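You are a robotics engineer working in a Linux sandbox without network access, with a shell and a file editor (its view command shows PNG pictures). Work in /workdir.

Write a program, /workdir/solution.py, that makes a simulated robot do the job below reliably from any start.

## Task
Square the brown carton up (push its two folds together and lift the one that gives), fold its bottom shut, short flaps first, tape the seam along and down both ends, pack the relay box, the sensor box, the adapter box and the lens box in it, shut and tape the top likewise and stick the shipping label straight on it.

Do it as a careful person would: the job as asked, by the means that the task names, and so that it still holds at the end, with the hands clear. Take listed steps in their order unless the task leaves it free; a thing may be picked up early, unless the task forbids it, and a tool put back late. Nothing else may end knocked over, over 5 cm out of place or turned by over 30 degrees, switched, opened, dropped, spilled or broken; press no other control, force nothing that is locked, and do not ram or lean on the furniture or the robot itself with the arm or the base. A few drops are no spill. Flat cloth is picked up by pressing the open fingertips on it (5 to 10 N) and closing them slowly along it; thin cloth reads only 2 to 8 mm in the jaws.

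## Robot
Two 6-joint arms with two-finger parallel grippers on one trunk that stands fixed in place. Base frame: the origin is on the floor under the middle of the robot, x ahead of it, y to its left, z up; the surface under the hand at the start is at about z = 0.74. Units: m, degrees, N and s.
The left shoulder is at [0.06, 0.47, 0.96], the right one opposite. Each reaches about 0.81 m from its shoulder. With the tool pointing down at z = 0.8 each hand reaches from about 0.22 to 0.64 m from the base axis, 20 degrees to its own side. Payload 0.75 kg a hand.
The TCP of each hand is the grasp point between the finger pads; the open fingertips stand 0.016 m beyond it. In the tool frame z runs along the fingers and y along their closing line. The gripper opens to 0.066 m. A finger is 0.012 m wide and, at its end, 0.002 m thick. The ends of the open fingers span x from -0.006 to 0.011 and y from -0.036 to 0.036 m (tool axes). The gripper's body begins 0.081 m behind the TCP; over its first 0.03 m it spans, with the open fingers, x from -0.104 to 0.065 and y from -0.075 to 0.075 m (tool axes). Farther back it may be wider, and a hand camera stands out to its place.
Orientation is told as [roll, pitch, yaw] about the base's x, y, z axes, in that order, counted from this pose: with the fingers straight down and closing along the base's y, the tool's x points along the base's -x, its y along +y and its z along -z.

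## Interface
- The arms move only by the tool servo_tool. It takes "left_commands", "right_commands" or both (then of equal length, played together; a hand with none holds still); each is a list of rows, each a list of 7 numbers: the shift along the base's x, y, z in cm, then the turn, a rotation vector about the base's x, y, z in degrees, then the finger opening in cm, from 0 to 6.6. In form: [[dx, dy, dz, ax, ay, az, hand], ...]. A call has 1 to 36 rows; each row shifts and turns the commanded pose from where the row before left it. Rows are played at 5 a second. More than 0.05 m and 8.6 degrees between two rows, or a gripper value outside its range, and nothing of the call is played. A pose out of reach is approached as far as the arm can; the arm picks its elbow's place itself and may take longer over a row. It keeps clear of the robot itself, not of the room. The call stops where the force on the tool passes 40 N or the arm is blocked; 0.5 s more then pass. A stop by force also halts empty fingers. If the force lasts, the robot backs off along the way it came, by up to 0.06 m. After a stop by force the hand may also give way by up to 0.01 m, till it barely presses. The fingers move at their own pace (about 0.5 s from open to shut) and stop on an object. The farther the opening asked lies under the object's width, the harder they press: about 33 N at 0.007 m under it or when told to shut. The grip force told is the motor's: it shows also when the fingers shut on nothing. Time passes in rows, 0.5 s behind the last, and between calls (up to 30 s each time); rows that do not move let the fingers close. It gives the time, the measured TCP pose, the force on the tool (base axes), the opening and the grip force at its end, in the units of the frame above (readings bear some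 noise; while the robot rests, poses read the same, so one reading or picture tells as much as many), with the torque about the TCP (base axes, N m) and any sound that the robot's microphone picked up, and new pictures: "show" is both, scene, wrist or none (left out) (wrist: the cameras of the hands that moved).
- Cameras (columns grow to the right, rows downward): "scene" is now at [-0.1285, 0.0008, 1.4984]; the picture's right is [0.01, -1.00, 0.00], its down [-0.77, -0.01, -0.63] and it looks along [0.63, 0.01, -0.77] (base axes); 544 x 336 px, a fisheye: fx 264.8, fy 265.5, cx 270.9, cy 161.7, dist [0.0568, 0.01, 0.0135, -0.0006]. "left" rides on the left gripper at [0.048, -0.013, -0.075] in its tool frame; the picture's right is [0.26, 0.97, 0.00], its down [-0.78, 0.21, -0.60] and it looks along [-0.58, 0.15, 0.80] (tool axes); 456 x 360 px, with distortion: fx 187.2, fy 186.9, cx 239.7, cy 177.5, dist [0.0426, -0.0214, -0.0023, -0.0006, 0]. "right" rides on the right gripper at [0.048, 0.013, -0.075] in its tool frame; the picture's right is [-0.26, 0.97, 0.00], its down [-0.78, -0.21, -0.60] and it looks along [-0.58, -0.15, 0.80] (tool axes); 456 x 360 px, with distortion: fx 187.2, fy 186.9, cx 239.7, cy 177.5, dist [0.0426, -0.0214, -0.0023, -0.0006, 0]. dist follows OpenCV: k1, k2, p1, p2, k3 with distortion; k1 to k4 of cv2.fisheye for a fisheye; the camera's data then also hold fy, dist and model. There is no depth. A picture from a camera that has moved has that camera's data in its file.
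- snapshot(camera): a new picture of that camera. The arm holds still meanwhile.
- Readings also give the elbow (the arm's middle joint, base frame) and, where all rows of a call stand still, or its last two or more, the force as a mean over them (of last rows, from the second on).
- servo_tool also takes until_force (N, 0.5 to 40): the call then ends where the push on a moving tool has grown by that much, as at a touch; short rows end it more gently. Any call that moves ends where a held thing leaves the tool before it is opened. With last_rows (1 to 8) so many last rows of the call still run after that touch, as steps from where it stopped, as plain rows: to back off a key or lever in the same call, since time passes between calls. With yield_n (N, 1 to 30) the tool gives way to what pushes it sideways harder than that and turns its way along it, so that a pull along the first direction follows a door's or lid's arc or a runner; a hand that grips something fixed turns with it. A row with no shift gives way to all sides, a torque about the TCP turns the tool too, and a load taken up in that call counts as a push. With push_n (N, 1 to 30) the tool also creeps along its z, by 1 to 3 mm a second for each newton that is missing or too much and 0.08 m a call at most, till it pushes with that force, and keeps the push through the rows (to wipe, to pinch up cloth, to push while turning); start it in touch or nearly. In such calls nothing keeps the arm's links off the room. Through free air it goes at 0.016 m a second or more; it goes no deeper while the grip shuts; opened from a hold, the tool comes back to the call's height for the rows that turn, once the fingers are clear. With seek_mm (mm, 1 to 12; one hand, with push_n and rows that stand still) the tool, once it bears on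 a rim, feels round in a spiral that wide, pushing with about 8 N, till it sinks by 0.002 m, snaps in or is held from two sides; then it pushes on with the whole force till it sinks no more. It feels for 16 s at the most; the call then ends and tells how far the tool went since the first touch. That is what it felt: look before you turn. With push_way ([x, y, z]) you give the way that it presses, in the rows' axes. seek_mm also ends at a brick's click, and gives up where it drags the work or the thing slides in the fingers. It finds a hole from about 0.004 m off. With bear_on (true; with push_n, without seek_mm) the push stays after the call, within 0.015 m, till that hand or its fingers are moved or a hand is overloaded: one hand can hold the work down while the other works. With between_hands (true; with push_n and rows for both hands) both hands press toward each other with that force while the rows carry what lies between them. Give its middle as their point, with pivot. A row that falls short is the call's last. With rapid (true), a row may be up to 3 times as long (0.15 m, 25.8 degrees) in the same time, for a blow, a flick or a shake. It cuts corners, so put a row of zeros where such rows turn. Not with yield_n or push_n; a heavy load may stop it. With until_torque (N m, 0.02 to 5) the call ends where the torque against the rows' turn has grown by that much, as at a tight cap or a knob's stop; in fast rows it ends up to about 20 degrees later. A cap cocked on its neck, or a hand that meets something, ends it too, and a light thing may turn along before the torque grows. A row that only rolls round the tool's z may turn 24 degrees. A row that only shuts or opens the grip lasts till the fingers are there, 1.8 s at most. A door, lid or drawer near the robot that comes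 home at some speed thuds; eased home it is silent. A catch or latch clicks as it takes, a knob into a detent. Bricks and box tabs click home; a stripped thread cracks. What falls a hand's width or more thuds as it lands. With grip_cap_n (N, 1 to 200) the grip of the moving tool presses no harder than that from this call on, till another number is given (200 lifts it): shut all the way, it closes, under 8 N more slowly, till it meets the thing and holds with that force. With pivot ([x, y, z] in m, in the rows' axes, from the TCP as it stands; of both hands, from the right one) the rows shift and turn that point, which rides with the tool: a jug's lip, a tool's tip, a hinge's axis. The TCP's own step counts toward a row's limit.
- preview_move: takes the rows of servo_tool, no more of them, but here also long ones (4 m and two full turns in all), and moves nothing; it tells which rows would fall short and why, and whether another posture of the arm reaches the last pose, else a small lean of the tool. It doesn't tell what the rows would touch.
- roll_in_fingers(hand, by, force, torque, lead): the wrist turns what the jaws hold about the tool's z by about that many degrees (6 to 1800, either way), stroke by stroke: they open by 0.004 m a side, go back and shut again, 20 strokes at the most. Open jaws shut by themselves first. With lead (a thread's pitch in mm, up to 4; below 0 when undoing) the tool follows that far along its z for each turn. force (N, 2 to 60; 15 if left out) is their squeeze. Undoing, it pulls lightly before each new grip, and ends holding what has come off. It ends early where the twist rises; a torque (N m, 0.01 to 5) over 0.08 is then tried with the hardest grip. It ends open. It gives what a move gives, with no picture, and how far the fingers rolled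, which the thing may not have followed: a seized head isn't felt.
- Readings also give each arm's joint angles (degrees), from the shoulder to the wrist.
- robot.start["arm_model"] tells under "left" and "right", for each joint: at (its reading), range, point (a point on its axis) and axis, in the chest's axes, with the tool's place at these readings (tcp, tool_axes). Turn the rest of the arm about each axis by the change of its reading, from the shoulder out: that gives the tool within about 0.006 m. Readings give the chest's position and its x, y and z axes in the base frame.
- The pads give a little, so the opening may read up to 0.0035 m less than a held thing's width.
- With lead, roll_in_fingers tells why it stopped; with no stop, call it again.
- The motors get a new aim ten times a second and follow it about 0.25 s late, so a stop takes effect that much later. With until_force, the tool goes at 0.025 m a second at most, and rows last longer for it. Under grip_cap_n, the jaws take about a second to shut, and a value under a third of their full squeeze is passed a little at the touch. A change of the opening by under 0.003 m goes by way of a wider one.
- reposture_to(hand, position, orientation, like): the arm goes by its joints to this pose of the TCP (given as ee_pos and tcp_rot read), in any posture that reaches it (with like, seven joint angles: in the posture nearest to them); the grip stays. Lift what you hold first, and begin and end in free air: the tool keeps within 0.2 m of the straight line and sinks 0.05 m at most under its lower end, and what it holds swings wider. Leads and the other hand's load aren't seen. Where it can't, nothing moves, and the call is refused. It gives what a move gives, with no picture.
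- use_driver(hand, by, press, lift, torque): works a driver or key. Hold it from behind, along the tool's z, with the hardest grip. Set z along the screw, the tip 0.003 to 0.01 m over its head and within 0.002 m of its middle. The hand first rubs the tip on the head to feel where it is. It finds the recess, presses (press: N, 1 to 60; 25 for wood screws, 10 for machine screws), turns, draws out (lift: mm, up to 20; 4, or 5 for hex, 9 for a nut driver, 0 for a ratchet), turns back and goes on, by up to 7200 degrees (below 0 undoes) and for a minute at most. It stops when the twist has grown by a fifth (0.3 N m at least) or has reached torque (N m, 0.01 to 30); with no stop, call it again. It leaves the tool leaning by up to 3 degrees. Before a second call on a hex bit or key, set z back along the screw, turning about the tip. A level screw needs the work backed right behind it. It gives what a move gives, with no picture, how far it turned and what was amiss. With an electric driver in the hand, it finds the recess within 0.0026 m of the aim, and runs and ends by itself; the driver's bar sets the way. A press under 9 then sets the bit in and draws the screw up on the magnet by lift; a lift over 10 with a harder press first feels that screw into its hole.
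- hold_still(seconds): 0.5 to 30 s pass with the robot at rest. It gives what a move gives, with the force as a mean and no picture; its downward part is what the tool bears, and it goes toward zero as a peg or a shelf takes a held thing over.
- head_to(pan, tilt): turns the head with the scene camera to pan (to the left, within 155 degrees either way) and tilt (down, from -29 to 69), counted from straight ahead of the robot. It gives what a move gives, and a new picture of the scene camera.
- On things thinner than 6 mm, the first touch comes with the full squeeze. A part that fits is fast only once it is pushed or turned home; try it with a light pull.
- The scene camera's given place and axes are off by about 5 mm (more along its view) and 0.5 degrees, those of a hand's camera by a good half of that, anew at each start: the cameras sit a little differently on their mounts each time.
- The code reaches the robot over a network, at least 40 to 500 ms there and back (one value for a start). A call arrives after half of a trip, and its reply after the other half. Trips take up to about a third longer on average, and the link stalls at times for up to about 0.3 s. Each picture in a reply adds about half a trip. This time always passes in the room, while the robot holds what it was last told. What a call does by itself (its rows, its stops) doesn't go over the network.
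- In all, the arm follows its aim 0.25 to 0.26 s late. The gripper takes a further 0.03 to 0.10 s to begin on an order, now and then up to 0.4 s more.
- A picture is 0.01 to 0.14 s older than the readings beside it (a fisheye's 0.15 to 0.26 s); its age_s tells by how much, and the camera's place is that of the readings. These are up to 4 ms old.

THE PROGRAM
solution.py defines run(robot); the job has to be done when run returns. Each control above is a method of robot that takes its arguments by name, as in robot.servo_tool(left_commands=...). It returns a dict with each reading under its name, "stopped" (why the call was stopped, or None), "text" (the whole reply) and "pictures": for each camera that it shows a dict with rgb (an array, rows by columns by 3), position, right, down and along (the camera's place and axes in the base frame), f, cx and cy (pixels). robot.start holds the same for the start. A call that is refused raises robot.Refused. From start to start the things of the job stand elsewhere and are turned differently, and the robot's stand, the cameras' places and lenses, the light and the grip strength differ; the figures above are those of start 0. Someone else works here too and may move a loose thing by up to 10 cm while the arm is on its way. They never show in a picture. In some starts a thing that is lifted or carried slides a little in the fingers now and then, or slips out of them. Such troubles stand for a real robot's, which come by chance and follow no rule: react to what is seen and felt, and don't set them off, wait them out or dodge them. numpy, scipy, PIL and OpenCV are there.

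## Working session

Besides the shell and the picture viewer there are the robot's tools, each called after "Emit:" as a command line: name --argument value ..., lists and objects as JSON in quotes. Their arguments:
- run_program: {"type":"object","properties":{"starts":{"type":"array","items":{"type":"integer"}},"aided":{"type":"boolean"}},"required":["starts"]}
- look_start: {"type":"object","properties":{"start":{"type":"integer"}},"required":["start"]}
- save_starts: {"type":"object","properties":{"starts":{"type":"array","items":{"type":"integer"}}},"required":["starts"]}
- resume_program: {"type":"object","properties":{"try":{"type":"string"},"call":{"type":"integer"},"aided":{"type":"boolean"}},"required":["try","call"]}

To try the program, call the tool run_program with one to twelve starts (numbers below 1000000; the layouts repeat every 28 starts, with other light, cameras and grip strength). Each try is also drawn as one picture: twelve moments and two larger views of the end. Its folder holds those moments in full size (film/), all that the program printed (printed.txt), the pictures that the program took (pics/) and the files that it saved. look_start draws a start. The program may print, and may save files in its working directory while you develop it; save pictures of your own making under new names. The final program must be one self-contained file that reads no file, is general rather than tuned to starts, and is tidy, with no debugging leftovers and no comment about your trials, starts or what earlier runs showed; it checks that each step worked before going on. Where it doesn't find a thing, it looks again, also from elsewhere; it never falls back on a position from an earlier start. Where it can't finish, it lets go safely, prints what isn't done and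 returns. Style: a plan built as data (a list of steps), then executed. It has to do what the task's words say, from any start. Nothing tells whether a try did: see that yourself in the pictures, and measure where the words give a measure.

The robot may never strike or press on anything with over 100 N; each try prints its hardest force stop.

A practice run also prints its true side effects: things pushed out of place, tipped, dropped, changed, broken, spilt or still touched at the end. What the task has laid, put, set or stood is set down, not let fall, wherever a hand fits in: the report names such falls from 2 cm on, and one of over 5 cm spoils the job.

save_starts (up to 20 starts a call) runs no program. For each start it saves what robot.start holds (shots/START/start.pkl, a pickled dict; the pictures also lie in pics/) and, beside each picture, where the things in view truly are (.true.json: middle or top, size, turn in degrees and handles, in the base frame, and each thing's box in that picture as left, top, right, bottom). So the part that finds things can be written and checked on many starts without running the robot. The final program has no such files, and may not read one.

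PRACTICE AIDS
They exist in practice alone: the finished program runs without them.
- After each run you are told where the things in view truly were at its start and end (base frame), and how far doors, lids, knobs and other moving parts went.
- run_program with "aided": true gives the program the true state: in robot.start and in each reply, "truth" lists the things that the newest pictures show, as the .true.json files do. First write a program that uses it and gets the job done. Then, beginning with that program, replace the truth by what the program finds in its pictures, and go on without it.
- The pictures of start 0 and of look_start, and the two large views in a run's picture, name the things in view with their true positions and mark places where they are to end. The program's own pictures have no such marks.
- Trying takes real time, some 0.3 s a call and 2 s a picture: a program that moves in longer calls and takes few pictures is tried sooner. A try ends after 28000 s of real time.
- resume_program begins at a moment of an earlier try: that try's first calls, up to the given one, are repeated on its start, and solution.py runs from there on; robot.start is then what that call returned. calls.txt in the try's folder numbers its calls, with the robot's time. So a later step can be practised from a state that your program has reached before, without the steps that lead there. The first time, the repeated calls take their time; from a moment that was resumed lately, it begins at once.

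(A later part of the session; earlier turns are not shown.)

```bash
cd /workdir; cat src/c_vision.py src/d_things.py src/e_survey.py
```

```text
# ---------------------------------------------------------------- pictures

# Hue, its half width, and the least saturation and brightness, once the table reads white.
COLOURS = {"card": (35, 14, 0.2, 0.1), "roll": (33, 14, 0.36, 0.1), "tape": (33, 14, 0.58, 0.1),
           "yellow": (49, 10, 0.3, 0.12), "green": (130, 35, 0.2, 0.1), "red": (2, 14, 0.3, 0.12),
           "blue": (228, 25, 0.25, 0.1)}


def ramp(values, middle, half_width):
    return np.clip(0.5 + (values - middle) / (2 * half_width), 0, 1).astype(np.float32)


def sample(image, pixels):
    if not pixels.size:
        return np.zeros(pixels.shape[:-1] + image.shape[2:])
    flat = np.clip(pixels, -1e3, 1e4).astype(np.float32).reshape(-1, pixels.shape[-2], 2)
    parts = [cv2.remap(image, flat[k:k + 30000], None, cv2.INTER_LINEAR) for k in range(0, len(flat), 30000)]
    return np.concatenate(parts).reshape(pixels.shape[:-1] + image.shape[2:])


class View:
    """A picture with its camera. T is the camera's pose: right, down, along, place."""

    def __init__(self, picture):
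        self.rgb = np.asarray(picture["rgb"], np.float32)
        self.fisheye = picture["model"] == "fisheye"
        self.dist = np.array(picture["dist"], float)
        self.focal, self.centre = np.array([picture["f"], picture["fy"]]), np.array([picture["cx"], picture["cy"]])
        self.T = pose(picture["position"], axes(picture["along"], x=np.array(picture["right"])))
        self.hue = self.saturation = self.value = None
        self.maps = {}

    def project(self, points, T=None):
        x, y, z = np.moveaxis(at(inv(self.T if T is None else T), points), -1, 0)
        d = self.dist
        if self.fisheye:
            r = np.hypot(x, y) + 1e-12
            t = np.arctan2(r, z)
            k = t * (1 + d[0] * t ** 2 + d[1] * t ** 4 + d[2] * t ** 6 + d[3] * t ** 8) / r
            u, v = x * k, y * k
        else:
            z = np.maximum(z, np.hypot(x, y) / 2 + 1e-9)
            x, y = x / z, y / z
            r2 = x * x + y * y
            k = 1 + d[0] * np.minimum(r2, 2.5) + d[1] * np.minimum(r2, 2.5) ** 2 + d[4] * np.minimum(r2, 2.5) ** 3
            u = x * k + 2 * d[2] * x * y + d[3] * (r2 + 2 * x * x)
            v = y * k + 2 * d[3] * x * y + d[2] * (r2 + 2 * y * y)
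        return np.stack([u, v], -1) * self.focal + self.centre

    def table_colour(self):
        """The colour of the bare table in this picture, and so the camera's white."""
        spots = np.stack(np.meshgrid(np.arange(0.28, 0.7, 0.005), np.arange(-0.42, 0.25, 0.005), TABLE), -1)
        colours = sample(self.rgb, self.project(spots.reshape(-1, 3)))
        top = colours.max(1)
        grey = colours[(colours.min(1) > 0.72 * top) & (top > 90)]
        expect(len(grey) > 50, "the table is not in view")
        unclipped = grey[grey.max(1) < 250]
        tint = np.median(unit(unclipped if len(unclipped) > 50 else grey), 0)
        return tint / tint.max() * np.percentile(grey.max(1), 75)

    def balance(self, white):
        even = (self.rgb / white).astype(np.float32)
        self.hue, self.saturation, self.value = cv2.split(cv2.cvtColor(even, cv2.COLOR_RGB2HSV))

    def map(self, colour):
        """How much each pixel has this colour, from 0 to 1."""
        if colour not in self.maps:
            grey = 1 - ramp(self.saturation, 0.2, 0.06)
            if colour == "light":
                share = grey * (0.6 + 0.4 * ramp(self.value, 0.36, 0.08)) * ramp(self.value, 0.14, 0.04)
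            elif colour == "white":
                share = grey * ramp(self.value, 0.75, 0.1)
            elif colour == "bright":
                share = np.maximum(ramp(self.value, 0.36, 0.08), ramp(self.saturation * self.value, 0.08, 0.03))
            elif colour == "dark":
                share = 1 - ramp(self.value, 0.6, 0.1)
                share *= 1 - ramp(self.saturation * self.value, 0.1, 0.03)
            else:
                hue, width, saturation, value = COLOURS[colour]
                share = ((1 - ramp(np.abs(wrap(self.hue - hue)), width, 4))
                         * ramp(self.saturation, saturation, 0.06) * ramp(self.value, value, 0.04))
            self.maps[colour] = cv2.GaussianBlur(share, (0, 0), 0.6)
        return self.maps[colour]

    def share(self, colour, points):
        """The part of these points at which the picture shows the colour."""
        return float(sample(self.map(colour), self.project(np.reshape(points, (-1, 3)))).mean())


class Rim:
    """Points on the outline that a shape, a list of prisms, shows to a camera.

    The outline is that against a background of the colour named behind. With none named,
    it is the outline of each coloured part against whatever else.
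    """

    def __init__(self, shape, T, view, spacing=3.0, behind="light"):
        eye = at(inv(T), view.T[:3, 3])
        self.view, self.behind = view, behind
        points, ways, colours = [], [], []
        for body in shape:
            for a, b in body.edges if body.colour else ():
                pixel = np.linalg.norm(a - eye) / view.focal[0]
                count = int(np.linalg.norm(b - a) / pixel / spacing + 0.7)
                points += [a + (b - a) * (k + 0.5) / count for k in range(count)]
                ways += [b - a] * count
                colours += [body.colour] * count
        points, ways, colours = np.array(points), unit(ways), np.array(colours)
        across = unit(np.cross(ways, points - eye)) * np.linalg.norm(points - eye, axis=1)[:, None] / view.focal[0]

        def covered(*offsets):
            depths = np.array([[body.depth(eye, points + o * across) for body in shape] for o in offsets]).min(0)
            alike = np.array([(colours == body.colour) | bool(behind) for body in shape])
            return np.any((depths < 0.97) | (alike & np.isfinite(depths)), 0)

        left, right = covered(-2, -0.05), covered(2, 0.05)
        keep = left != right
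        self.points, self.colours = points[keep], colours[keep]
        self.ways = (ways * np.where(right, -1, 1)[:, None])[keep]

    def pixels(self, T, camera=None):
        """Where the points are in the picture, and the way out of the shape there."""
        spots = self.view.project(self.points @ np.swapaxes(T[..., :3, :3], -1, -2) + T[..., None, :3, 3], camera)
        ahead = (self.points + 0.001 * self.ways) @ np.swapaxes(T[..., :3, :3], -1, -2) + T[..., None, :3, 3]
        along = self.view.project(ahead, camera) - spots + 1e-9
        return spots, unit(along[..., ::-1] * [1, -1])

    def own_colour(self, pixels):
        """How much the picture has each point's colour at its pixels; the points run along the last axis but one."""
        shares = [sample(self.view.map(colour), pixels) * (self.colours == colour) for colour in set(self.colours)]
        return sum(shares, np.zeros(pixels.shape[:-1]))

    def background(self, pixels):
        return sample(self.view.map(self.behind), pixels) if self.behind else 1 - self.own_colour(pixels)

    def shown(self, T):
        """Which points have no black thing, such as an arm, on or beside them."""
        spots, out = self.pixels(T)
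        return sample(self.view.map("bright"), spots + np.array([-2, 2])[:, None, None] * out).min(0) > 0.5

    def score(self, poses, gap):
        """For each pose, the part of the outline that has the shape inside it and the background outside."""
        spots, out = self.pixels(poses)
        inner, outer = spots - gap * out, spots + gap * out
        inside, outside = self.own_colour(inner), self.background(outer)
        return np.mean(inside * outside - 0.3 * self.own_colour(outer), -1)

    def edges(self, T, reach, camera=None):
        """Finds the edge of the shape within reach pixels of each point: which points, where, and its normal."""
        spots, out = self.pixels(T, camera)
        offsets = np.arange(-reach - 2, reach + 2.1, 0.5)
        line = spots + offsets[:, None, None] * out
        inside, outside = self.own_colour(line), self.background(line)
        rgb = sample(self.view.rgb, line)
        slope = np.linalg.norm(rgb[5:-3] - rgb[3:-5], axis=-1)
        fitting = np.maximum(inside[:-8], inside[2:-6]) * np.maximum(outside[8:], outside[6:-2])
        offsets = offsets[4:-4, None]
        best, each = np.argmax(fitting * slope / (1 + (offsets / reach) ** 2), 0), np.arange(len(spots))
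        weights = np.maximum(slope - 0.5 * slope[best, each], 0) * (np.abs(offsets - offsets[best, 0]) < 1.3) + 1e-9
        found = fitting[best, each] > 0.35
        place = spots + out * (np.sum(weights * offsets, 0) / weights.sum(0))[:, None]
        return found, place[found], out[found]

    def misses(self, edges, T, camera=None):
        found, place, out = edges
        return np.sum((place - self.view.project(at(T, self.points[found]), camera)) * out, 1)


def improve(misses, x, spread, scale):
    """Robust Gauss-Newton steps on misses in pixels; spread is how far each unknown is expected to lie from 0."""
    spread, free = np.array(spread, float), np.flatnonzero(spread)
    now = misses(x)
    J = np.column_stack([(misses(x + 0.01 * spread * (np.arange(len(x)) == k)) - now) / 0.01 for k in free])
    step, scaled = np.zeros(len(free)), x[free] / spread[free]
    for _ in range(5):
        weights = 0.5 / (1 + ((now + J @ step) / scale) ** 2) / max(1.0, scale) ** 2
        step = -np.linalg.solve(J.T @ (J * weights[:, None]) + np.eye(len(free)), J.T @ (weights * now) + scaled)
    x = x.copy()
    x[free] += step * spread[free]
    return x


def nudge(x):
    """The pose given by a shift and a rotation vector; two more numbers, if given, skew y along x and along z."""
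    T = pose(x[:3], from_rotvec(x[3:6]))
    if len(x) > 6:
        T[:3, 0] += T[:3, 1] * np.radians(x[6])
        T[:3, 2] += T[:3, 1] * np.radians(x[7])
    return T


def on_table(shift=0.02, turn=10.0, skew=0.0, lean=0.0):
    """The freedom of a thing that rests on the table, as a spread for fit."""
    return [shift, shift, 0, 0, 0, turn, skew, lean]


class Fit:
    """The pose T near a guess at which a shape's outline lies on the edges in the pictures.

    Its quality is the part of the outline, as far as nothing dark hides it, that does so.
    """

    def __init__(self, views, shape, guess, spread, reach=4, behind="light", pivot=np.zeros(3)):
        def moved(x):
            return guess @ pose(pivot) @ nudge(x) @ pose(-pivot)

        x, spread = np.zeros(9), [*spread, 0.3]
        for reach in [reach * 0.6 ** k for k in range(8) if reach * 0.6 ** k > 3] + [3, 2.5, 2]:
            self.rims = [Rim(shape, moved(x), view, 2.0, behind) for view in views]
            self.edges = [rim.edges(moved(x), reach) for rim in self.rims]
            x = improve(lambda v: self.misses(moved(v)) - v[8], x, spread, max(0.5, reach / 3))
        self.T, self.skew, self.lean = moved(x[:6]), x[6], x[7]
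        self.count = int(np.sum(np.abs(self.misses(moved(x)) - x[8]) < 0.9))
        shown = sum(np.sum(found | rim.shown(moved(x))) for rim, (found, _, _) in zip(self.rims, self.edges))
        self.quality = self.count / max(shown, 0.4 * sum(len(rim.points) for rim in self.rims), 1)
        self.x, self.full = x, moved(x)  #D

    def misses(self, T):
        return np.concatenate([rim.misses(edges, T) for rim, edges in zip(self.rims, self.edges)])


def search(view, shape, centre, shift, turn, behind="light"):
    """The few poses on a grid about a level pose at which a shape suits the picture best."""
    pixel = np.linalg.norm(centre[:3, 3] - view.T[:3, 3]) / view.focal[0]
    size = max(np.linalg.norm(body.corners[:, :2], axis=1).max() for body in shape)
    step = max(2 * pixel, min(shift / 12, size / 6))
    steps = np.arange(-round(shift / step), round(shift / step) + 1) * step
    shifts = np.stack(np.meshgrid(steps, steps, 0.0), -1).reshape(-1, 3)
    count, found = round(np.radians(turn) * size / step), []
    for angle in np.arange(-count, count + 1) * np.degrees(step / size):
        T = centre @ pose(R=rot(Z, angle))
        poses = np.repeat(T[None], len(shifts), 0)
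        poses[:, :3, 3] += shifts
        scores = Rim(shape, T, view, size / pixel / 6, behind).score(poses, 0.7 * step / pixel)
        found += [(scores[k], poses[k]) for k in np.argsort(-scores)[:2]]
    return [T for _, T in sorted(found, key=lambda entry: -entry[0])[:4]], 1.5 * step / pixel + 1


def locate(view, shape, centre, shift, turn, spread=on_table(), behind="light"):
    """Searches for a shape and fits it."""
    guesses, reach = search(view, shape, centre, shift, turn, behind)
    return max((Fit([view], shape, T, spread, reach, behind) for T in guesses), key=lambda fit: fit.quality)


# ---------------------------------------------------------------- the things

CARD = 0.0035
LENGTH, WIDTH = 0.21, 0.15
WALL, FLAP = 0.101, 0.0755
HALF_LENGTH, HALF_WIDTH = LENGTH / 2 + CARD, WIDTH / 2 + CARD
HALF_FLAT = (LENGTH + WIDTH) / 2
LABEL, FEEDER = 0.114, 0.075

# Length, width, height and colour.
BOXES = {"relay": (0.1, 0.056, 0.03, "green"), "sensor": (0.095, 0.05, 0.032, "yellow"),
         "adapter": (0.075, 0.054, 0.034, "blue"), "lens": (0.06, 0.048, 0.045, "red")}


def flat_carton(opening=2.0, frame=np.eye(4)):
    """The carton folded flat, or opened by some degrees, with y from its right fold to its left one."""
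    slant, left, parts = rot(X, -opening), np.array([0, HALF_FLAT, CARD]), []
    panels = ((pose(left), LENGTH, -CARD), (pose(left - LENGTH * Y, slant), WIDTH, -CARD),
              (pose(left, slant), WIDTH, CARD), (pose(left - WIDTH * slant[:, 1]), LENGTH, CARD))
    for T, size, thick in panels:
        half = WALL / 2 - CARD * (size == WIDTH)
        parts += [block(both(half), (-size, 0), (0, thick), frame @ T, "card"),
                  block(both(half + FLAP), (CARD - size, -CARD), (0, thick), frame @ T, "card")]
    return parts


def carton_shape(T, lower, upper):
    """The squared carton with its middle at T, its tube along T's z and its seams along T's y.

    The flaps at its lower and upper end are given as (long, short): 0 is straight out, 90 is shut.
    """
    parts = []
    for turn in (0, 90, 180, 270):
        short = turn in (90, 270)
        out, along = (LENGTH / 2, WIDTH / 2) if short else (WIDTH / 2, LENGTH / 2)
        half = WALL / 2 - CARD * short
        face = T @ pose(R=rot(Z, turn)) @ pose([out + CARD / 2, 0, 0])
        parts.append(block(both(CARD / 2), both(along + CARD / 2), both(half), face, "card"))
        for end, angles in ((pose(R=rot(X, 180)), lower), (pose(), upper)):
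            hinge = face @ end @ pose([0, 0, half], rot(Y, -angles[short]))
            parts.append(block(both(CARD / 2), both(along - CARD), (0, FLAP), hinge, "card"))
    return parts


# The carton in its stages, each about the point of the table under its middle, with y along the seams.
STRAIGHT, SHUT = (0, 0), (90, 90)
ON_SIDE = pose([0, 0, HALF_WIDTH], rot(Y, 90))
ON_FLAPS = pose([0, 0, WALL / 2 + FLAP])
UPRIGHT = pose([0, 0, WALL / 2 + CARD / 2])


def box_shape(name):
    length, width, height, colour = BOXES[name]
    return [block(both(length / 2), both(width / 2), (0, height), colour=colour)]


def gun_shape():
    """The tape gun about the middle of its roller, with x from the handle to the nose and y toward the roll."""
    return [block((-0.2925, -0.165), (0.0225, 0.0435), both(0.015), colour="red"),
            disc((-0.1055, 0.06), 0.0535, (-0.027, 0.0245), colour="roll"),
            disc((-0.1055, 0.06), 0.0365, (0.025, 0.026), colour="red"),
            Prism([(-0.06, 0.012), (0.0, -0.012), (0.012, 0.0), (-0.008, 0.028), (-0.05, 0.05)], -0.029, 0.027)]


def label_shape():
    """The label, with x from the end that overhangs its feeder to the other."""
    return [block(both(LABEL / 2), both(0.038), (-0.0003, 0), colour="white")]


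class Thing:
    """Something on the table: its shape, its pose T when last seen, and how it is looked for."""

    def __init__(self, name, shape, T, quality, turn, behind="light", bulk=()):
        self.name, self.shape, self.T, self.area, self.bulk = name, shape, T, T[:3, 3], list(bulk)
        self.quality, self.turn, self.behind, self.spread = quality, turn, behind, on_table()

    def distance(self, points):
        points = at(inv(self.T), points)
        return np.min([body.distance(points) for body in self.shape + self.bulk], 0)


class Carton(Thing):
    """The carton, whose shape changes from step to step. Its pose is level and on the table."""

    def __init__(self):
        super().__init__("carton", flat_carton(), level(0.4, -0.05, 0), 0.55, 45)
        self.opening, self.stance, self.lower, self.upper = 2, None, None, None

    def become(self, stance, lower, upper):
        self.stance, self.lower, self.upper = stance, lower, upper
        self.shape, self.quality = carton_shape(stance, lower, upper), 0.62
        self.turn = 90 if upper == SHUT else 45
        self.spread = on_table(lean=5) if stance is ON_SIDE else on_table(skew=2)

    def flaps(self, long, short):
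        self.become(self.stance, self.lower, (long, short))

    @property
    def hinges(self):
        """The frame in the middle of the upper end, level with the long flaps' hinges."""
        return self.T @ self.stance @ pose([0, 0, WALL / 2])

    @property
    def top(self):
        """The same on the surface of the shut flaps."""
        return self.hinges @ pose([0, 0, CARD / 2])


# ---------------------------------------------------------------- finding things

# Places for a hand's camera, from the middle of the flat carton, and its roll there.
VIEWPOINTS = {
    "left": [(-0.15, -0.05, 0.28, -120), (-0.15, 0.2, 0.2, -30), (0.05, 0.25, 0.2, 0), (0.05, 0.25, 0.2, -150),
             (0.15, 0.15, 0.2, -120), (-0.2, -0.05, 0.2, -60), (-0.2, 0.1, 0.24, 90)],
    "right": [(-0.2, 0.0, 0.2, -60), (-0.2, 0.1, 0.2, 30), (0.15, -0.2, 0.2, 120), (0.0, -0.25, 0.2, 180),
              (-0.05, -0.25, 0.2, 30), (-0.1, 0.1, 0.24, 150), (0.05, -0.25, 0.2, 0)]}


def eye_pose(hand, eye, target, roll):
    """The pose in which a hand's camera is at the eye and sees the target beside the fingers."""
    R = axes(np.subtract(target, eye), x=-X) @ rot(Z, roll) @ rot(Y, 25)
    return pose(eye - R @ (np.array([0.048, -0.013 * SIDE[hand], -0.075]) - TIP), R)


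def adjust(rig, shots, carton):
    """Finds the joints' offsets and the cameras' mounts that explain all pictures of the flat carton.

    Takes them over, and gives the part of the outline that they explain for the worst camera.
    """
    cameras = (*HANDS, "scene")
    joints, hand_mount, head_mount = [0.8, 0.4, 0.4, 2.0, 1.3, 3.5], [0.003] * 3 + [0.3] * 3, [0.006] * 3 + [0.6] * 3
    spread = np.r_[joints * 2, hand_mount * 2, head_mount, on_table(0.05, 10)[:6], [0.3] * 3]
    x = np.zeros(len(spread))

    def camera_pose(camera, q, view, x):
        k = cameras.index(camera)
        moved = np.eye(4) if q is None else rig.arms[camera].fk(q + x[6 * k:6 * k + 6]) @ inv(rig.arms[camera].fk(q))
        return moved @ view.T @ nudge(x[12 + 6 * k:18 + 6 * k])

    def misses(x):
        return [rim.misses(found, carton @ nudge(x[30:36]), camera_pose(*shot, x)) - x[36 + cameras.index(shot[0])]
                for shot, rim, found in zip(shots, rims, edges)]

    rims = [Rim(flat_carton(), carton, view, 3.0 if q is None else 6.0) for _, q, view in shots]
    for reach in (32, 24, 16, 10, 6, 3, 2.5, 2):
        edges = [rim.edges(carton @ nudge(x[30:36]), reach, camera_pose(*shot, x)) for shot, rim in zip(shots, rims)]
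        x = improve(lambda v: np.concatenate(misses(v)), x, spread, max(0.5, reach / 4))
    for k, camera in enumerate(cameras):
        rig.mounts[camera] = rig.mounts[camera] @ nudge(x[12 + 6 * k:18 + 6 * k])
    for k, arm in enumerate(rig.arms.values()):
        arm.offset = arm.offset + x[6 * k:6 * k + 6]
        arm.read(rig.readings)
        arm.aim = arm.aim + x[6 * k:6 * k + 6]
        arm.goal = arm.fk(arm.aim)
    good = {camera: np.mean(np.abs(np.concatenate([m for shot, m in zip(shots, misses(x)) if shot[0] == camera])) < 1.2)
            for camera in cameras}
    note("adjust", x[:12].round(2), (x[12:30] * np.tile([1e3] * 3 + [1] * 3, 3)).round(1), x[36:].round(2), {k: round(v, 2) for k, v in good.items()}, show(carton @ nudge(x[30:36])))  #D
    adjust.last = (shots, rims, edges, misses(x), [camera_pose(*s, x) for s in shots], carton @ nudge(x[30:36]), x)  #D
    return min(good.values())


class Job(Rig):
    """The robot with what it knows of the things of the job."""

    def __init__(self, robot):
        super().__init__(robot)
        feeder = block((-0.033, 0.085), both(0.06), (-FEEDER, 0))
        self.carton = Carton()
        self.gun = Thing("tape gun", gun_shape(), level(0.6, -0.33, 0, TABLE + 0.029), 0.5, 180)
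        self.label = Thing("label", label_shape(), level(0.64, -0.1, 0, TABLE + FEEDER), 0.6, 45, None, [feeder])
        self.boxes = {name: Thing(name + " box", box_shape(name), level(0.5, 0.1, 0), 0.42, 90) for name in BOXES}
        self.things.append(Thing("robot's deck", [block((-0.3, 0.205), both(0.6), (0, 0.835))], np.eye(4), 0, 0))
        self.gun_place = self.gun_grip = self.middle = None
        self.taken_at = {}

    def free_hands(self):
        return [hand for hand in HANDS if self.arms[hand].holds is None]

    def outlooks(self, thing, cameras):
        """Pictures in which a thing may show: as the robot stands, with the hands aside, and from above it."""
        yield [self.look(camera) for camera in cameras]
        note("look again for", thing.name)  #D
        for hand in self.free_hands():
            if self.arms[hand].goal[2, 3] < 0.95:
                self.lift(0.05, hand)
            self.park(hand)
        yield [self.look("scene")]
        for hand in sorted(self.free_hands(), key=lambda hand: -SIDE[hand] * thing.T[1, 3])[:1]:
            target = thing.T[:3, 3]
            self.travel(hand, eye_pose(hand, target + [-0.14, 0.1 * SIDE[hand], 0.34], target, 0), grip=OPEN)
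            yield [self.look(hand)]

    def best_fit(self, thing, views):
        """Looks for a thing where it was, then around there, then all over its part of the table."""
        fits, centre = [], pose(thing.area, thing.T[:3, :3])
        for T, shift, turn in ((thing.T, 0.015, 6), (thing.T, 0.13, thing.turn), (centre, 0.22, thing.turn)):
            guesses = [locate(view, thing.shape, T, shift, turn, thing.spread, thing.behind).T for view in views]
            fits += [Fit(views, thing.shape, T, thing.spread, 3 * len(views), thing.behind) for T in guesses]
            best = max(fits, key=lambda fit: fit.count * fit.quality)
            if best.quality > (0.85 if shift < 0.1 else thing.quality + 0.15) and thing in self.things:
                break
        return best

    def find(self, thing, *cameras):
        """Looks where a thing is now, and gives its pose."""
        for number, views in enumerate(self.outlooks(thing, cameras or ["scene"])):
            best = self.best_fit(thing, views)
            seen(thing, best)  #D
            surprise = number == 0 and thing in self.things and apart(best.T, thing.T)[0] > 0.03
            if best.quality >= thing.quality + 0.25 * surprise:
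                thing.T = best.T
                if thing is self.carton and abs(wrap(yaw_of(best.T) - 50)) > 90 and thing.upper == SHUT:
                    thing.T = best.T @ pose(R=rot(Z, 180))
                self.things += [thing] * (thing not in self.things)
                return thing.T
        raise Trouble(f"the {thing.name} is not to be seen as it should be")

    def approach(self, thing, hover, *cameras):
        """Has hover take the hands near a thing, till a new look finds it where it was before they came."""
        for _ in range(4):
            hover(thing.T)
            before, goals = thing.T, [arm.goal for arm in self.arms.values()]
            if near(before, self.find(thing, *cameras), 0.015, 10):
                if any(arm.goal is not goal for arm, goal in zip(self.arms.values(), goals)):
                    hover(thing.T)
                return thing.T
            note("MOVED", thing.name)  #D
        raise Trouble(f"the {thing.name} does not stay in one place")


def calibrate(job):
    """Learns how the joints and the cameras truly sit, from pictures of the flat carton."""
    job.take(job.robot.head_to(pan=0, tilt=50))
    job.park(*HANDS)
    carton = job.find(job.carton)
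    shots = [("scene", None, job.look("scene"))]
    for hand in HANDS:
        for *eye, roll in VIEWPOINTS[hand]:
            T = eye_pose(hand, carton[:3, 3] + eye, carton[:3, 3], roll)
            if job.arms[hand].posture(T)[1] < 0.01:
                job.travel(hand, T, grip=OPEN)
                view = job.look(hand)
                shots.append((hand, job.arms[hand].q, view))
        job.park(hand)
    expect(near(carton, job.find(job.carton), 0.004, 1.5), "the carton was moved meanwhile")
    expect(adjust(job, shots, carton) > 0.6, "the cameras do not agree with each other")


def find_all(job):
    for thing in (job.carton, job.gun, job.label, *job.boxes.values()):
        job.find(thing)
```

```bash
cd /workdir; sed -n 108,170p src/a_geometry.py; sed -n 1,30p src/b_arms.py; cat src/h_pack.py src/i_label.py src/k_plan.py
```

```text
    return pose(point + R @ (T[:3, 3] - point), R @ T[:3, :3])


def between(A, B, s):
    R = from_rotvec(s * rotvec(B[:3, :3] @ A[:3, :3].T)) @ A[:3, :3]
    return pose(A[:3, 3] + s * (B[:3, 3] - A[:3, 3]), R)


def apart(A, B):
    """How far two poses are from each other: a length and an angle."""
    return np.linalg.norm(B[:3, 3] - A[:3, 3]), np.linalg.norm(rotvec(B[:3, :3] @ A[:3, :3].T))


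def near(A, B, length, angle):
    far, turn = apart(A, B)
    return far < length and turn < angle


class Prism:
    """A convex body: a polygon, given counter-clockwise, drawn out along the z of its pose."""

    def __init__(self, polygon, low, high, T=np.eye(4), colour=None):
        polygon, self.colour = np.asarray(polygon, float), colour
        rings = [at(T, np.c_[polygon, np.full(len(polygon), z)]) for z in (low, high)]
        self.corners = np.vstack(rings)
        self.edges = [(a, b) for ring in rings for a, b in zip(ring, np.roll(ring, -1, 0))] + list(zip(*rings))
        sides = unit(np.cross(np.roll(rings[0], -1, 0) - rings[0], T[:3, 2]))
        self.normals = np.vstack([sides, -T[:3, 2], T[:3, 2]])
        self.offsets = np.sum(self.normals * np.vstack([rings[0], rings[0][0], rings[1][0]]), 1)

    def distance(self, points):
        return (points @ self.normals.T - self.offsets).max(-1)

    def depth(self, eye, points):
        """Where the rays from the eye through the points enter the body: 1 at the point, infinite for a miss."""
        rate = (points - eye) @ self.normals.T
        rate[np.abs(rate) < 1e-12] = 1e-12
        reach = (self.offsets - self.normals @ eye) / rate
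        enter, leave = np.where(rate < 0, reach, 0).max(-1), np.where(rate > 0, reach, np.inf).min(-1)
        return np.where(enter < leave, enter, np.inf)


def block(x, y, z, T=np.eye(4), colour=None):
    """A cuboid that spans these three ranges."""
    (x0, x1), (y0, y1) = sorted(x), sorted(y)
    return Prism([(x0, y0), (x1, y0), (x1, y1), (x0, y1)], min(z), max(z), T, colour)


def disc(centre, radius, z, colour=None):
    angles = np.arange(0, 360, 15)
    return Prism(np.c_[cos(angles), sin(angles)] * radius * 1.006 + centre, min(z), max(z), colour=colour)


def both(half):
    return -half, half


# ---------------------------------------------------------------- the arms

class Arm:
    """Kinematics of one soft arm. All poses are those of the point between the fingertips."""

    JOINTS = [0, 1, 3, 4, 5, 6]
    PLAY = np.array([0.15, 0.15, 0.55, 0.2, 0.25, 0.18])
    PLAY_PER_LEVER = np.array([0, 2.2, 0, 0, 0, 0])
    SAG_PER_LEVER = np.array([0, 2.7, 1.5, 0, 0, 0])
    GIVE = np.array([0.4, 0.3, 0.2, 0.8, 0.5, 1.0])
    WRIST = np.array([0, 0, -0.216])
    BALLS = np.array([[0, 0, -0.05, 0.025], [0, -0.045, -0.125, 0.035], [0, 0.045, -0.125, 0.035],
                      [-0.075, 0, -0.145, 0.038], [0.046, 0, -0.091, 0.024], [0, 0, -0.17, 0.045]])

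    def __init__(self, name, start):
        model, chest = start["arm_model"][name], np.array(start["chest position"])
        self.name = name
        self.zero = np.array(model["at"])[self.JOINTS]
        self.range = np.array(model["range"])[self.JOINTS]
        self.points = np.array(model["point"])[self.JOINTS] + chest
        self.axes = unit(np.array(model["axis"])[self.JOINTS])
        self.shoulder = self.points[1]
        R = Rotation.from_matrix(np.array(model["tool_axes"]).T).as_matrix()
        self.tool = pose(np.array(model["tcp"]) + chest + R @ TIP, R)
        self.offset = np.zeros(6)
        self.carry()
        self.read(start)
        self.grip = min(OPEN, self.gap)
        self.restart()

# ---------------------------------------------------------------- packing

# Each box's row in the carton (near or far) and its place along the row.
SLOTS = {"relay": (-1, -0.04), "sensor": (1, -0.044), "adapter": (1, 0.052), "lens": (-1, 0.054)}


def on_box(name):
    """The pose of the left hand on a box."""
    return pose([0.006 * (SLOTS[name][1] > 0), 0, BOXES[name][2] - 0.014], rot(Y, 9) @ DOWN)


def in_slot(job, name):
    """The pose of that hand when the box rests in its slot, leaning toward the middle so that the fingers have room."""
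    (row, y), width = SLOTS[name], BOXES[name][1]
    box = turned(level(row * (0.01 + width / 2), y, -90 * np.sign(y), 0), np.array([row * 0.01, 0, 0]), Y, -row * 13)
    return job.carton.T @ pose([0, 0, 2 * CARD]) @ box @ on_box(name)


def grasp_for(job, name, place, spare):
    """How to take a box up at a place, with so much room and reach to spare; none if there is no such way."""
    arm, box, found = job.left, job.boxes[name], []
    roll = arm.posture(in_slot(job, name))[0][5]
    for turn in (0, 180):
        grasp = pose(R=rot(Z, turn)) @ on_box(name)
        q, miss = arm.posture(place @ grasp)
        balls = arm.balls(q, OPEN)
        gap = min((thing.distance(balls[:, :3]) - balls[:, 3]).min() for thing in job.things if thing is not box)
        if miss < 0.001 and min(gap, 0.598 - arm.stretch(place @ grasp), (170 - abs(q[5])) / 1000) > spare:
            found.append((abs(q[5] - roll), turn, grasp))
    return min(found)[2] if found else None


def free_place(job, name):
    """A place from which a box can be taken up, near the robot, with a free way to it and little turning."""
    box = job.boxes[name]
    others, askew = [thing for thing in job.things if thing is not box], wrap(yaw_of(box.T), 180)

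    def cost(place):
        way = np.linspace(box.T[:3, 3], place[:3, 3], 12) + 0.02 * Z
        gaps = np.min([thing.distance(way) for thing in others], 0)
        tight = np.maximum(0, np.minimum(0.055, gaps[0]) - gaps).max() + max(0, 0.075 - gaps[-1])
        return 20 * tight + place[0, 3] + abs(place[1, 3] - 0.195) + 0.0005 * max(30, apart(box.T, place)[1])

    places = [level(x, y, yaw_of(box.T) - share * askew)
              for x in np.arange(0.34, 0.55, 0.02) for y in np.arange(0.13, 0.22, 0.02) for share in (1, 0.5, 0)]
    place = next((T for T in sorted(places, key=cost) if grasp_for(job, name, T, 0.012) is not None), None)
    expect(place is not None, f"there is no free place for the {name} box")
    return place


def stroke(job, name, goal, roll, leans):
    """The poses in which the fingertips, side by side on a box and a little behind its middle, draw it to a goal."""
    start = job.boxes[name].T
    back = 0.005 * unit(start[:3, 3] - goal[:3, 3] + 1e-6 * X)
    return [shifted(between(start, goal, share), back)
            @ pose((BOXES[name][2] + 0.005 * abs(sin(lean))) * Z, rot(Z, roll) @ rot(Y, lean) @ DOWN)
            for share, lean in zip(np.linspace(0, 1, len(leans)), leans)]


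def best_stroke(job, name, goal):
    """The roll and the leans of the hand that leave the arm most room on such a stroke."""
    arm, box, ways = job.left, job.boxes[name], []

    def room(end, roll, lean):
        T = shifted(stroke(job, name, goal, roll, (lean, lean))[end], 0.02 * Z)
        if arm.stretch(T) > 0.59:
            return -1, lean
        q, miss = arm.posture(T)
        return -1 if miss > 0.001 or abs(q[5]) > 160 else job.clearance("left", q, box) - 0.0003 * abs(lean), lean

    def can_follow(way):
        poses = stroke(job, name, goal, *way)
        q = arm.posture(poses[0])[0]
        for T in poses:
            q, miss = arm.ik(T, q)
            if miss > 0.001 or job.clearance("left", q, box) < 0.005:
                return False
        return True

    for roll in range(0, 360, 30):
        rooms, leans = zip(*[max(room(end, roll, lean) for lean in range(-60, 61, 12)) for end in (0, 1)])
        ways.append((min(rooms), roll, np.linspace(*leans, 9)))
    note("  ways", [(round(float(w[0]), 3), w[1], int(w[2][0]), int(w[2][-1])) for w in sorted(ways, reverse=True) if w[0] > 0 and can_follow(w[1:])][:3])  #D
    ways = [way for least, *way in sorted(ways, reverse=True) if least > 0]
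    expect(ways, f"the {name} box is out of reach")
    return next(filter(can_follow, ways), ways[0])


def draw_near(job, name):
    """Draws a box that cannot be taken up where it stands, under the fingertips, to a place that is free and near."""
    arm, box, goal, way = job.left, job.boxes[name], None, None

    def hover(_):
        nonlocal goal, way
        goal = free_place(job, name)
        way = best_stroke(job, name, goal)
        first = stroke(job, name, goal, *way)[0]
        job.travel("left", within_reach(arm, shifted(first, 0.08 * Z)), grip=0.028)
        job.go(leg(left=within_reach(arm, shifted(first, 0.035 * Z), 0.6)))

    job.approach(box, hover, "scene", "left")
    poses = stroke(job, name, goal, *way)
    note("  draw", show(box.T), show(goal))  #D
    job.go(leg(left=shifted(poses[0], 0.015 * Z)), leg(rows=4, left=poses[0], left_push=-6 * Z),
           *[leg(0.015, left=T, left_push=-6 * Z) for T in poses[1:]],
           leg(rows=3, left=shifted(poses[-1], 0.004 * Z)), leg(left=shifted(poses[-1], 0.08 * Z)))
    box.T = goal
    job.find(box, "scene", "left")


def bring_in_reach(job, name):
    """Draws a box near till it can be taken up, and gives the grasp for that."""
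    box = job.boxes[name]
    for _ in range(3):
        if grasp_for(job, name, box.T, 0.003) is None:
            draw_near(job, name)
    grasp = grasp_for(job, name, box.T, 0.003)
    expect(grasp is not None, f"the {name} box cannot be brought within reach")
    return grasp


def clear_the_way(job, name):
    """Draws a box near at once, so that it is not in the way of another."""
    job.find(job.boxes[name])
    for _ in range(3):
        if apart(job.boxes[name].T, free_place(job, name))[0] > 0.045:
            draw_near(job, name)


def has_box(job, name):
    return job.left.holds is job.boxes[name] and abs(job.left.gap - BOXES[name][1]) < 0.006


def take_box(job, name):
    arm, box, (length, width, _, _), grasp = job.left, job.boxes[name], BOXES[name], None

    def hover(_):
        nonlocal grasp
        grasp = bring_in_reach(job, name)
        job.travel("left", within_reach(arm, shifted(box.T @ grasp, 0.09 * Z)), grip=OPEN)
        job.go(leg(left=within_reach(arm, shifted(box.T @ grasp, 0.05 * Z), 0.603)))

    arm.carry()
    job.find(box)
    T = job.approach(box, hover, "scene", "left") @ grasp
    arm.trim(0.001)
    job.go(leg(left=within_reach(arm, shifted(T, 0.045 * Z), 0.603)), leg(0.015, left=T),
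           leg(rows=4, left_grip=width - 0.012))
    expect(abs(arm.gap - width) < 0.006, f"the {name} box was missed")
    job.taken_at[name] = T
    arm.carry(box, [[x * length / 4, 0, 0, width / 2 + 0.005] for x in (-1, 1)])
    job.go(leg(left=within_reach(arm, shifted(T, 0.05 * Z), 0.603)), leg(left=within_reach(arm, shifted(T, 0.2 * Z))))
    expect(has_box(job, name), f"the {name} box has slipped out")


def put_box_back(job, name):
    arm, T = job.left, job.taken_at[name]
    job.travel("left", within_reach(arm, shifted(T, 0.1 * Z)))
    job.go(leg(left=within_reach(arm, shifted(T, 0.03 * Z), 0.603)), leg(0.01, left=T), leg(rows=3, left_grip=OPEN))
    arm.carry()


def over_slot(job, name, up=0.2):
    """The pose of the left hand this far above a box's slot; the higher it is, the nearer to the carton's middle."""
    inward = np.interp(up, [0, 0.035, 0.1, 0.2], [0, 0.002, 0.008, 0.012]) * -SLOTS[name][0]
    limit = np.interp(up, [0.035, 0.1, 0.2], [0.65, 0.6, 0.59])
    return within_reach(job.left, shifted(in_slot(job, name), up * Z + inward * job.carton.T[:3, 0]), limit)


def is_packed(job, name):
    job.travel("left", over_slot(job, name))
    floor = job.carton.T @ pose([0, 0, 2 * CARD])
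    fit = locate(job.look("left"), job.boxes[name].shape, floor, 0.08, 90, behind=None)
    note("  packed", show(inv(floor) @ fit.T), round(fit.quality, 2), truth(name + " box", "centre"))  #D
    return fit.quality > 0.6


def set_box_down(job, name):
    def down(up, step=0.03):
        return leg(step, left=over_slot(job, name, up))

    job.find(job.carton)
    job.approach(job.carton, lambda _: job.travel("left", over_slot(job, name)))
    in_hand(job, name)  #D
    expect(has_box(job, name), f"the {name} box has slipped out")
    job.go(down(0.1), down(0.035), down(0.001, 0.008))
    expect(reached(job, 0.012, "left"), f"the {name} box does not go down in its slot")
    job.left.carry()
    job.go(leg(rows=3, left_grip=BOXES[name][1] + 0.006), down(0.035, 0.015), down(0.1), down(0.2))


def pack(job, name):
    """Takes a box up with the left hand and sets it down in its slot."""
    if has_box(job, name):
        set_box_down(job, name)
    elif name not in job.taken_at or not is_packed(job, name):
        take_box(job, name)
        set_box_down(job, name)
    expect(is_packed(job, name), f"the {name} box is not in the carton")
    job.things.remove(job.boxes[name])


# ---------------------------------------------------------------- the label

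LABEL_PLACE = level(-0.03, -0.02, 90, 0.002)


def push_left(job, y):
    """Pushes the carton to the left, so that the right hand can come at its top nearly level."""
    def pusher(along, z):
        return job.carton.top @ pose([0, along - HALF_LENGTH, z], rot(X, 50) @ rot(Z, 90) @ DOWN)

    job.park("left")
    job.approach(job.carton, lambda _: job.travel("right", pusher(-0.04, 0.02), grip=OPEN))
    by = max(0, y - job.carton.T[1, 3])
    job.go(leg(right=pusher(-0.02, -0.05)), leg(0.015, right=pusher(by, -0.05)), leg(right=pusher(by - 0.04, -0.03)),
           leg(right=pusher(by - 0.06, 0.08)))
    job.carton.T = job.carton.T @ pose(by * Y)
    expect(job.find(job.carton)[1, 3] > y - 0.03, "the carton does not slide")


def on_label(T, depth, pitch, up=0.0):
    """The pose of the right hand that pinches the label's end this deep."""
    return T @ pose([depth - LABEL / 2, 0, up], rot(Y, pitch) @ rot(Z, 20) @ axes(X, x=-Y))


def take_label(job):
    """Pinches the end of the label and peels it off, with the hand as level as the carton beside it allows."""
    def room(pitch):
        postures = [job.right.posture(on_label(T, depth, pitch), -1)[0] for depth in (-0.02, 0.012)]
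        return min(0.012, *[job.clearance("right", q, job.label) for q in postures])

    job.right.carry()
    job.find(job.label)
    T = job.approach(job.label, lambda T: job.travel("right", on_label(T, -0.06, 25, 0.085), -1, 0.03))
    pitch = max((15, 20, 25, 30, 35), key=room)
    note("  pitch", pitch, [round(room(p), 3) for p in (15, 20, 25, 30, 35)])  #D
    job.go(leg(right=on_label(T, -0.02, pitch)), leg(0.01, right=on_label(T, 0.012, pitch, -0.002)),
           leg(rows=4, right_grip=0), leg(0.005, right=on_label(T, 0.01, pitch - 5, 0.02)),
           leg(0.015, right=on_label(T, 0, 10, 0.1)))
    left_behind = Fit([job.look("scene")], label_shape(), T, on_table(0.003, 2), 3, None)
    note("  left behind", round(left_behind.quality, 2), left_behind.count, job.right.gap)  #D
    expect(left_behind.quality < 0.55, "the label has stayed on its feeder")
    job.right.carry(job.label)


def stick_label(job):
    """Lays the label along the seam, its free end first, and presses it on piece by piece."""
    carton, twist = job.carton, 0.0

    def place():
        return carton.top @ LABEL_PLACE

    def held(up, pitch):
        T = on_label(place(), LABEL - np.sqrt(0.102 ** 2 - 0.9 * min(up, 0.07) ** 2), pitch, up)
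        return turned(T, T[:3, 3], Z, -twist)

    def presser(x, up):
        return place() @ pose([x, 0, up], axes([-0.5, 0, -0.86], x=Z))

    def tap(x):
        return [leg(left=presser(x, 0.014)), leg(0.008, left=presser(x, 0.002)), leg(rows=3, left=presser(x, 0), left_push=-8 * Z)]

    def hover(_):
        job.travel("right", held(0.1, 12), -1)
        job.travel("left", presser(0.09, 0.07), grip=0.04)

    if job.right.holds is None:
        take_label(job)
    job.find(carton)
    job.approach(carton, hover)
    job.go(leg(right=held(0.072, 12)))
    guess = pose(job.right.now[:3, 3], place()[:3, :3] @ rot(Y, 30)) @ pose([LABEL / 2 - 0.012, 0, 0])
    fit = Fit([job.look("scene")], label_shape(), guess, [0.008, 0.008, 0.004, 3, 6, 8, 0, 0], 6, "card")
    fit = Fit([job.look("scene"), job.look("left")], label_shape(), fit.T, [0.008, 0.008, 0.004, 3, 6, 6, 0, 0], 12, "card")
    if fit.quality < 0.4:
        job.right.carry()
        raise Trouble("the label is not in the fingers")
    twist = wrap(yaw_of(fit.T @ pose(R=rot(Z, -90))) - yaw_of(carton.T))
    note("label", show(fit.T), round(fit.quality, 2), "twist", round(twist, 1), truth("shipping label", "centre"), truth("shipping label", "yaw"))  #D
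    job.go(leg(right=held(0.072, 12), rows=2), leg(0.008, right=held(0.045, 12)), leg(0.005, right=held(0.025, 17)),
           leg(0.005, right=held(0.006, 22)))
    job.go(*tap(0.04), leg(left=presser(0.04, 0.014)), *tap(-0.005))
    job.go(leg(rows=3, right=shifted(job.right.goal, 0.003 * Z), right_grip=0.008))
    job.right.carry()
    job.go(leg(0.005, right=shifted(job.right.goal, -0.03 * place()[:3, 0])))
    job.go(leg(right=shifted(job.right.goal, 0.03 * Z - 0.05 * place()[:3, 0])), leg(left=presser(-0.005, 0.014)),
           *tap(-0.04), leg(left=presser(-0.04, 0.014)), leg(left=presser(0.05, 0.09)))


def check_label(job):
    job.park("left")
    job.find(job.carton)
    place = job.carton.top @ LABEL_PLACE
    fit = locate(job.look("scene"), label_shape(), place, 0.03, 15, behind="card")
    note("label on", show(inv(place) @ fit.T), round(fit.quality, 2))  #D
    expect(fit.quality > 0.6 and abs(yaw_of(inv(place) @ fit.T)) < 6, "the label does not lie straight on the carton")


# ---------------------------------------------------------------- the job

def finish(job):
    job.lift(0.08, *HANDS)


PLAN = [
    ("calibrate the arms and cameras", calibrate),
    ("find the things", find_all),
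    ("square the carton up", square_up),
    ("stand it bottom up", stand_bottom_up, level(0.36, -0.05, 10)),
    ("fold the short bottom flaps", fold_short_flaps, 150),
    ("fold the long bottom flaps", fold_long_flaps),
    ("tape the bottom seam from one end", tape_seam),
    ("turn the carton a quarter round", spin, 1, (0.36, -0.01, 102)),
    ("turn it another quarter", spin, 2, (0.375, -0.045, 106)),
    ("tape the bottom seam from the other end", tape_seam),
    ("turn the carton upright", turn_upright, level(0.355, -0.02, 14)),
    ("spread the long top flaps", spread_long_flaps),
    ("pack the relay box", pack, "relay"),
    ("pack the sensor box", pack, "sensor"),
    ("draw the lens box near", clear_the_way, "lens"),
    ("pack the adapter box", pack, "adapter"),
    ("pack the lens box", pack, "lens"),
    ("set the carton straight", set_straight, level(0.355, -0.02, 14)),
    ("fold the short top flaps", fold_short_flaps, 135),
    ("fold the long top flaps", fold_long_flaps),
    ("tape the top seam from one end", tape_seam),
    ("turn the carton a quarter round", spin, 1, (0.36, -0.01, 104)),
    ("turn it another quarter", spin, 2, (0.375, -0.045, 110)),
    ("tape the top seam from the other end", tape_seam),
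    ("make room for the label", push_left, 0.1),
    ("take the label", take_label),
    ("stick the label on", stick_label),
    ("look at the label", check_label),
    ("clear the hands", finish),
]


def back_off(job):
    """Draws the hands back from what they touch; only the one that holds the flaps shut stays."""
    for hand, arm in job.arms.items():
        if arm.holds is not job.carton:
            if arm.holds is None and arm.gap > arm.grip + 0.002:
                job.insist(leg(rows=3, **{hand + "_grip": min(OPEN, arm.gap + 0.01)}))
            back = shifted(arm.now, 0.01 * Z - 0.025 * arm.now[:3, 2])
            job.insist(leg(0.015, **{hand: back}), leg(**{hand: shifted(back, 0.06 * Z)}))


def attempt(job, step, *arguments):
    """Carries a step out, three times at the most, and tells whether it worked."""
    for _ in range(3):
        try:
            step(job, *arguments)
            return True
        except (Trouble, job.robot.Refused) as trouble:
            note("TROUBLE", trouble)  #D
            print(f"Trouble: {trouble}.")
        with contextlib.suppress(Trouble, job.robot.Refused):
            back_off(job)
    return False


def let_go(job):
    """Sets down what the hands still hold and draws them clear."""
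    if has_gun(job):
        lay_gun_down(job)
    for name in BOXES:
        if has_box(job, name):
            put_box_back(job, name)
    job.left.carry()
    back_off(job)


def run(robot):
    job = Job(robot)
    for number, (words, step, *arguments) in enumerate(PLAN):
        begin(words)  #D
        if not attempt(job, step, *arguments):
            attempt(job, let_go)
            print("Failed:", words); return  #D
            print("Not done: " + "; ".join(entry[0] for entry in PLAN[number:]) + ".")
            return
    print("The carton is packed, taped and labelled.")
```

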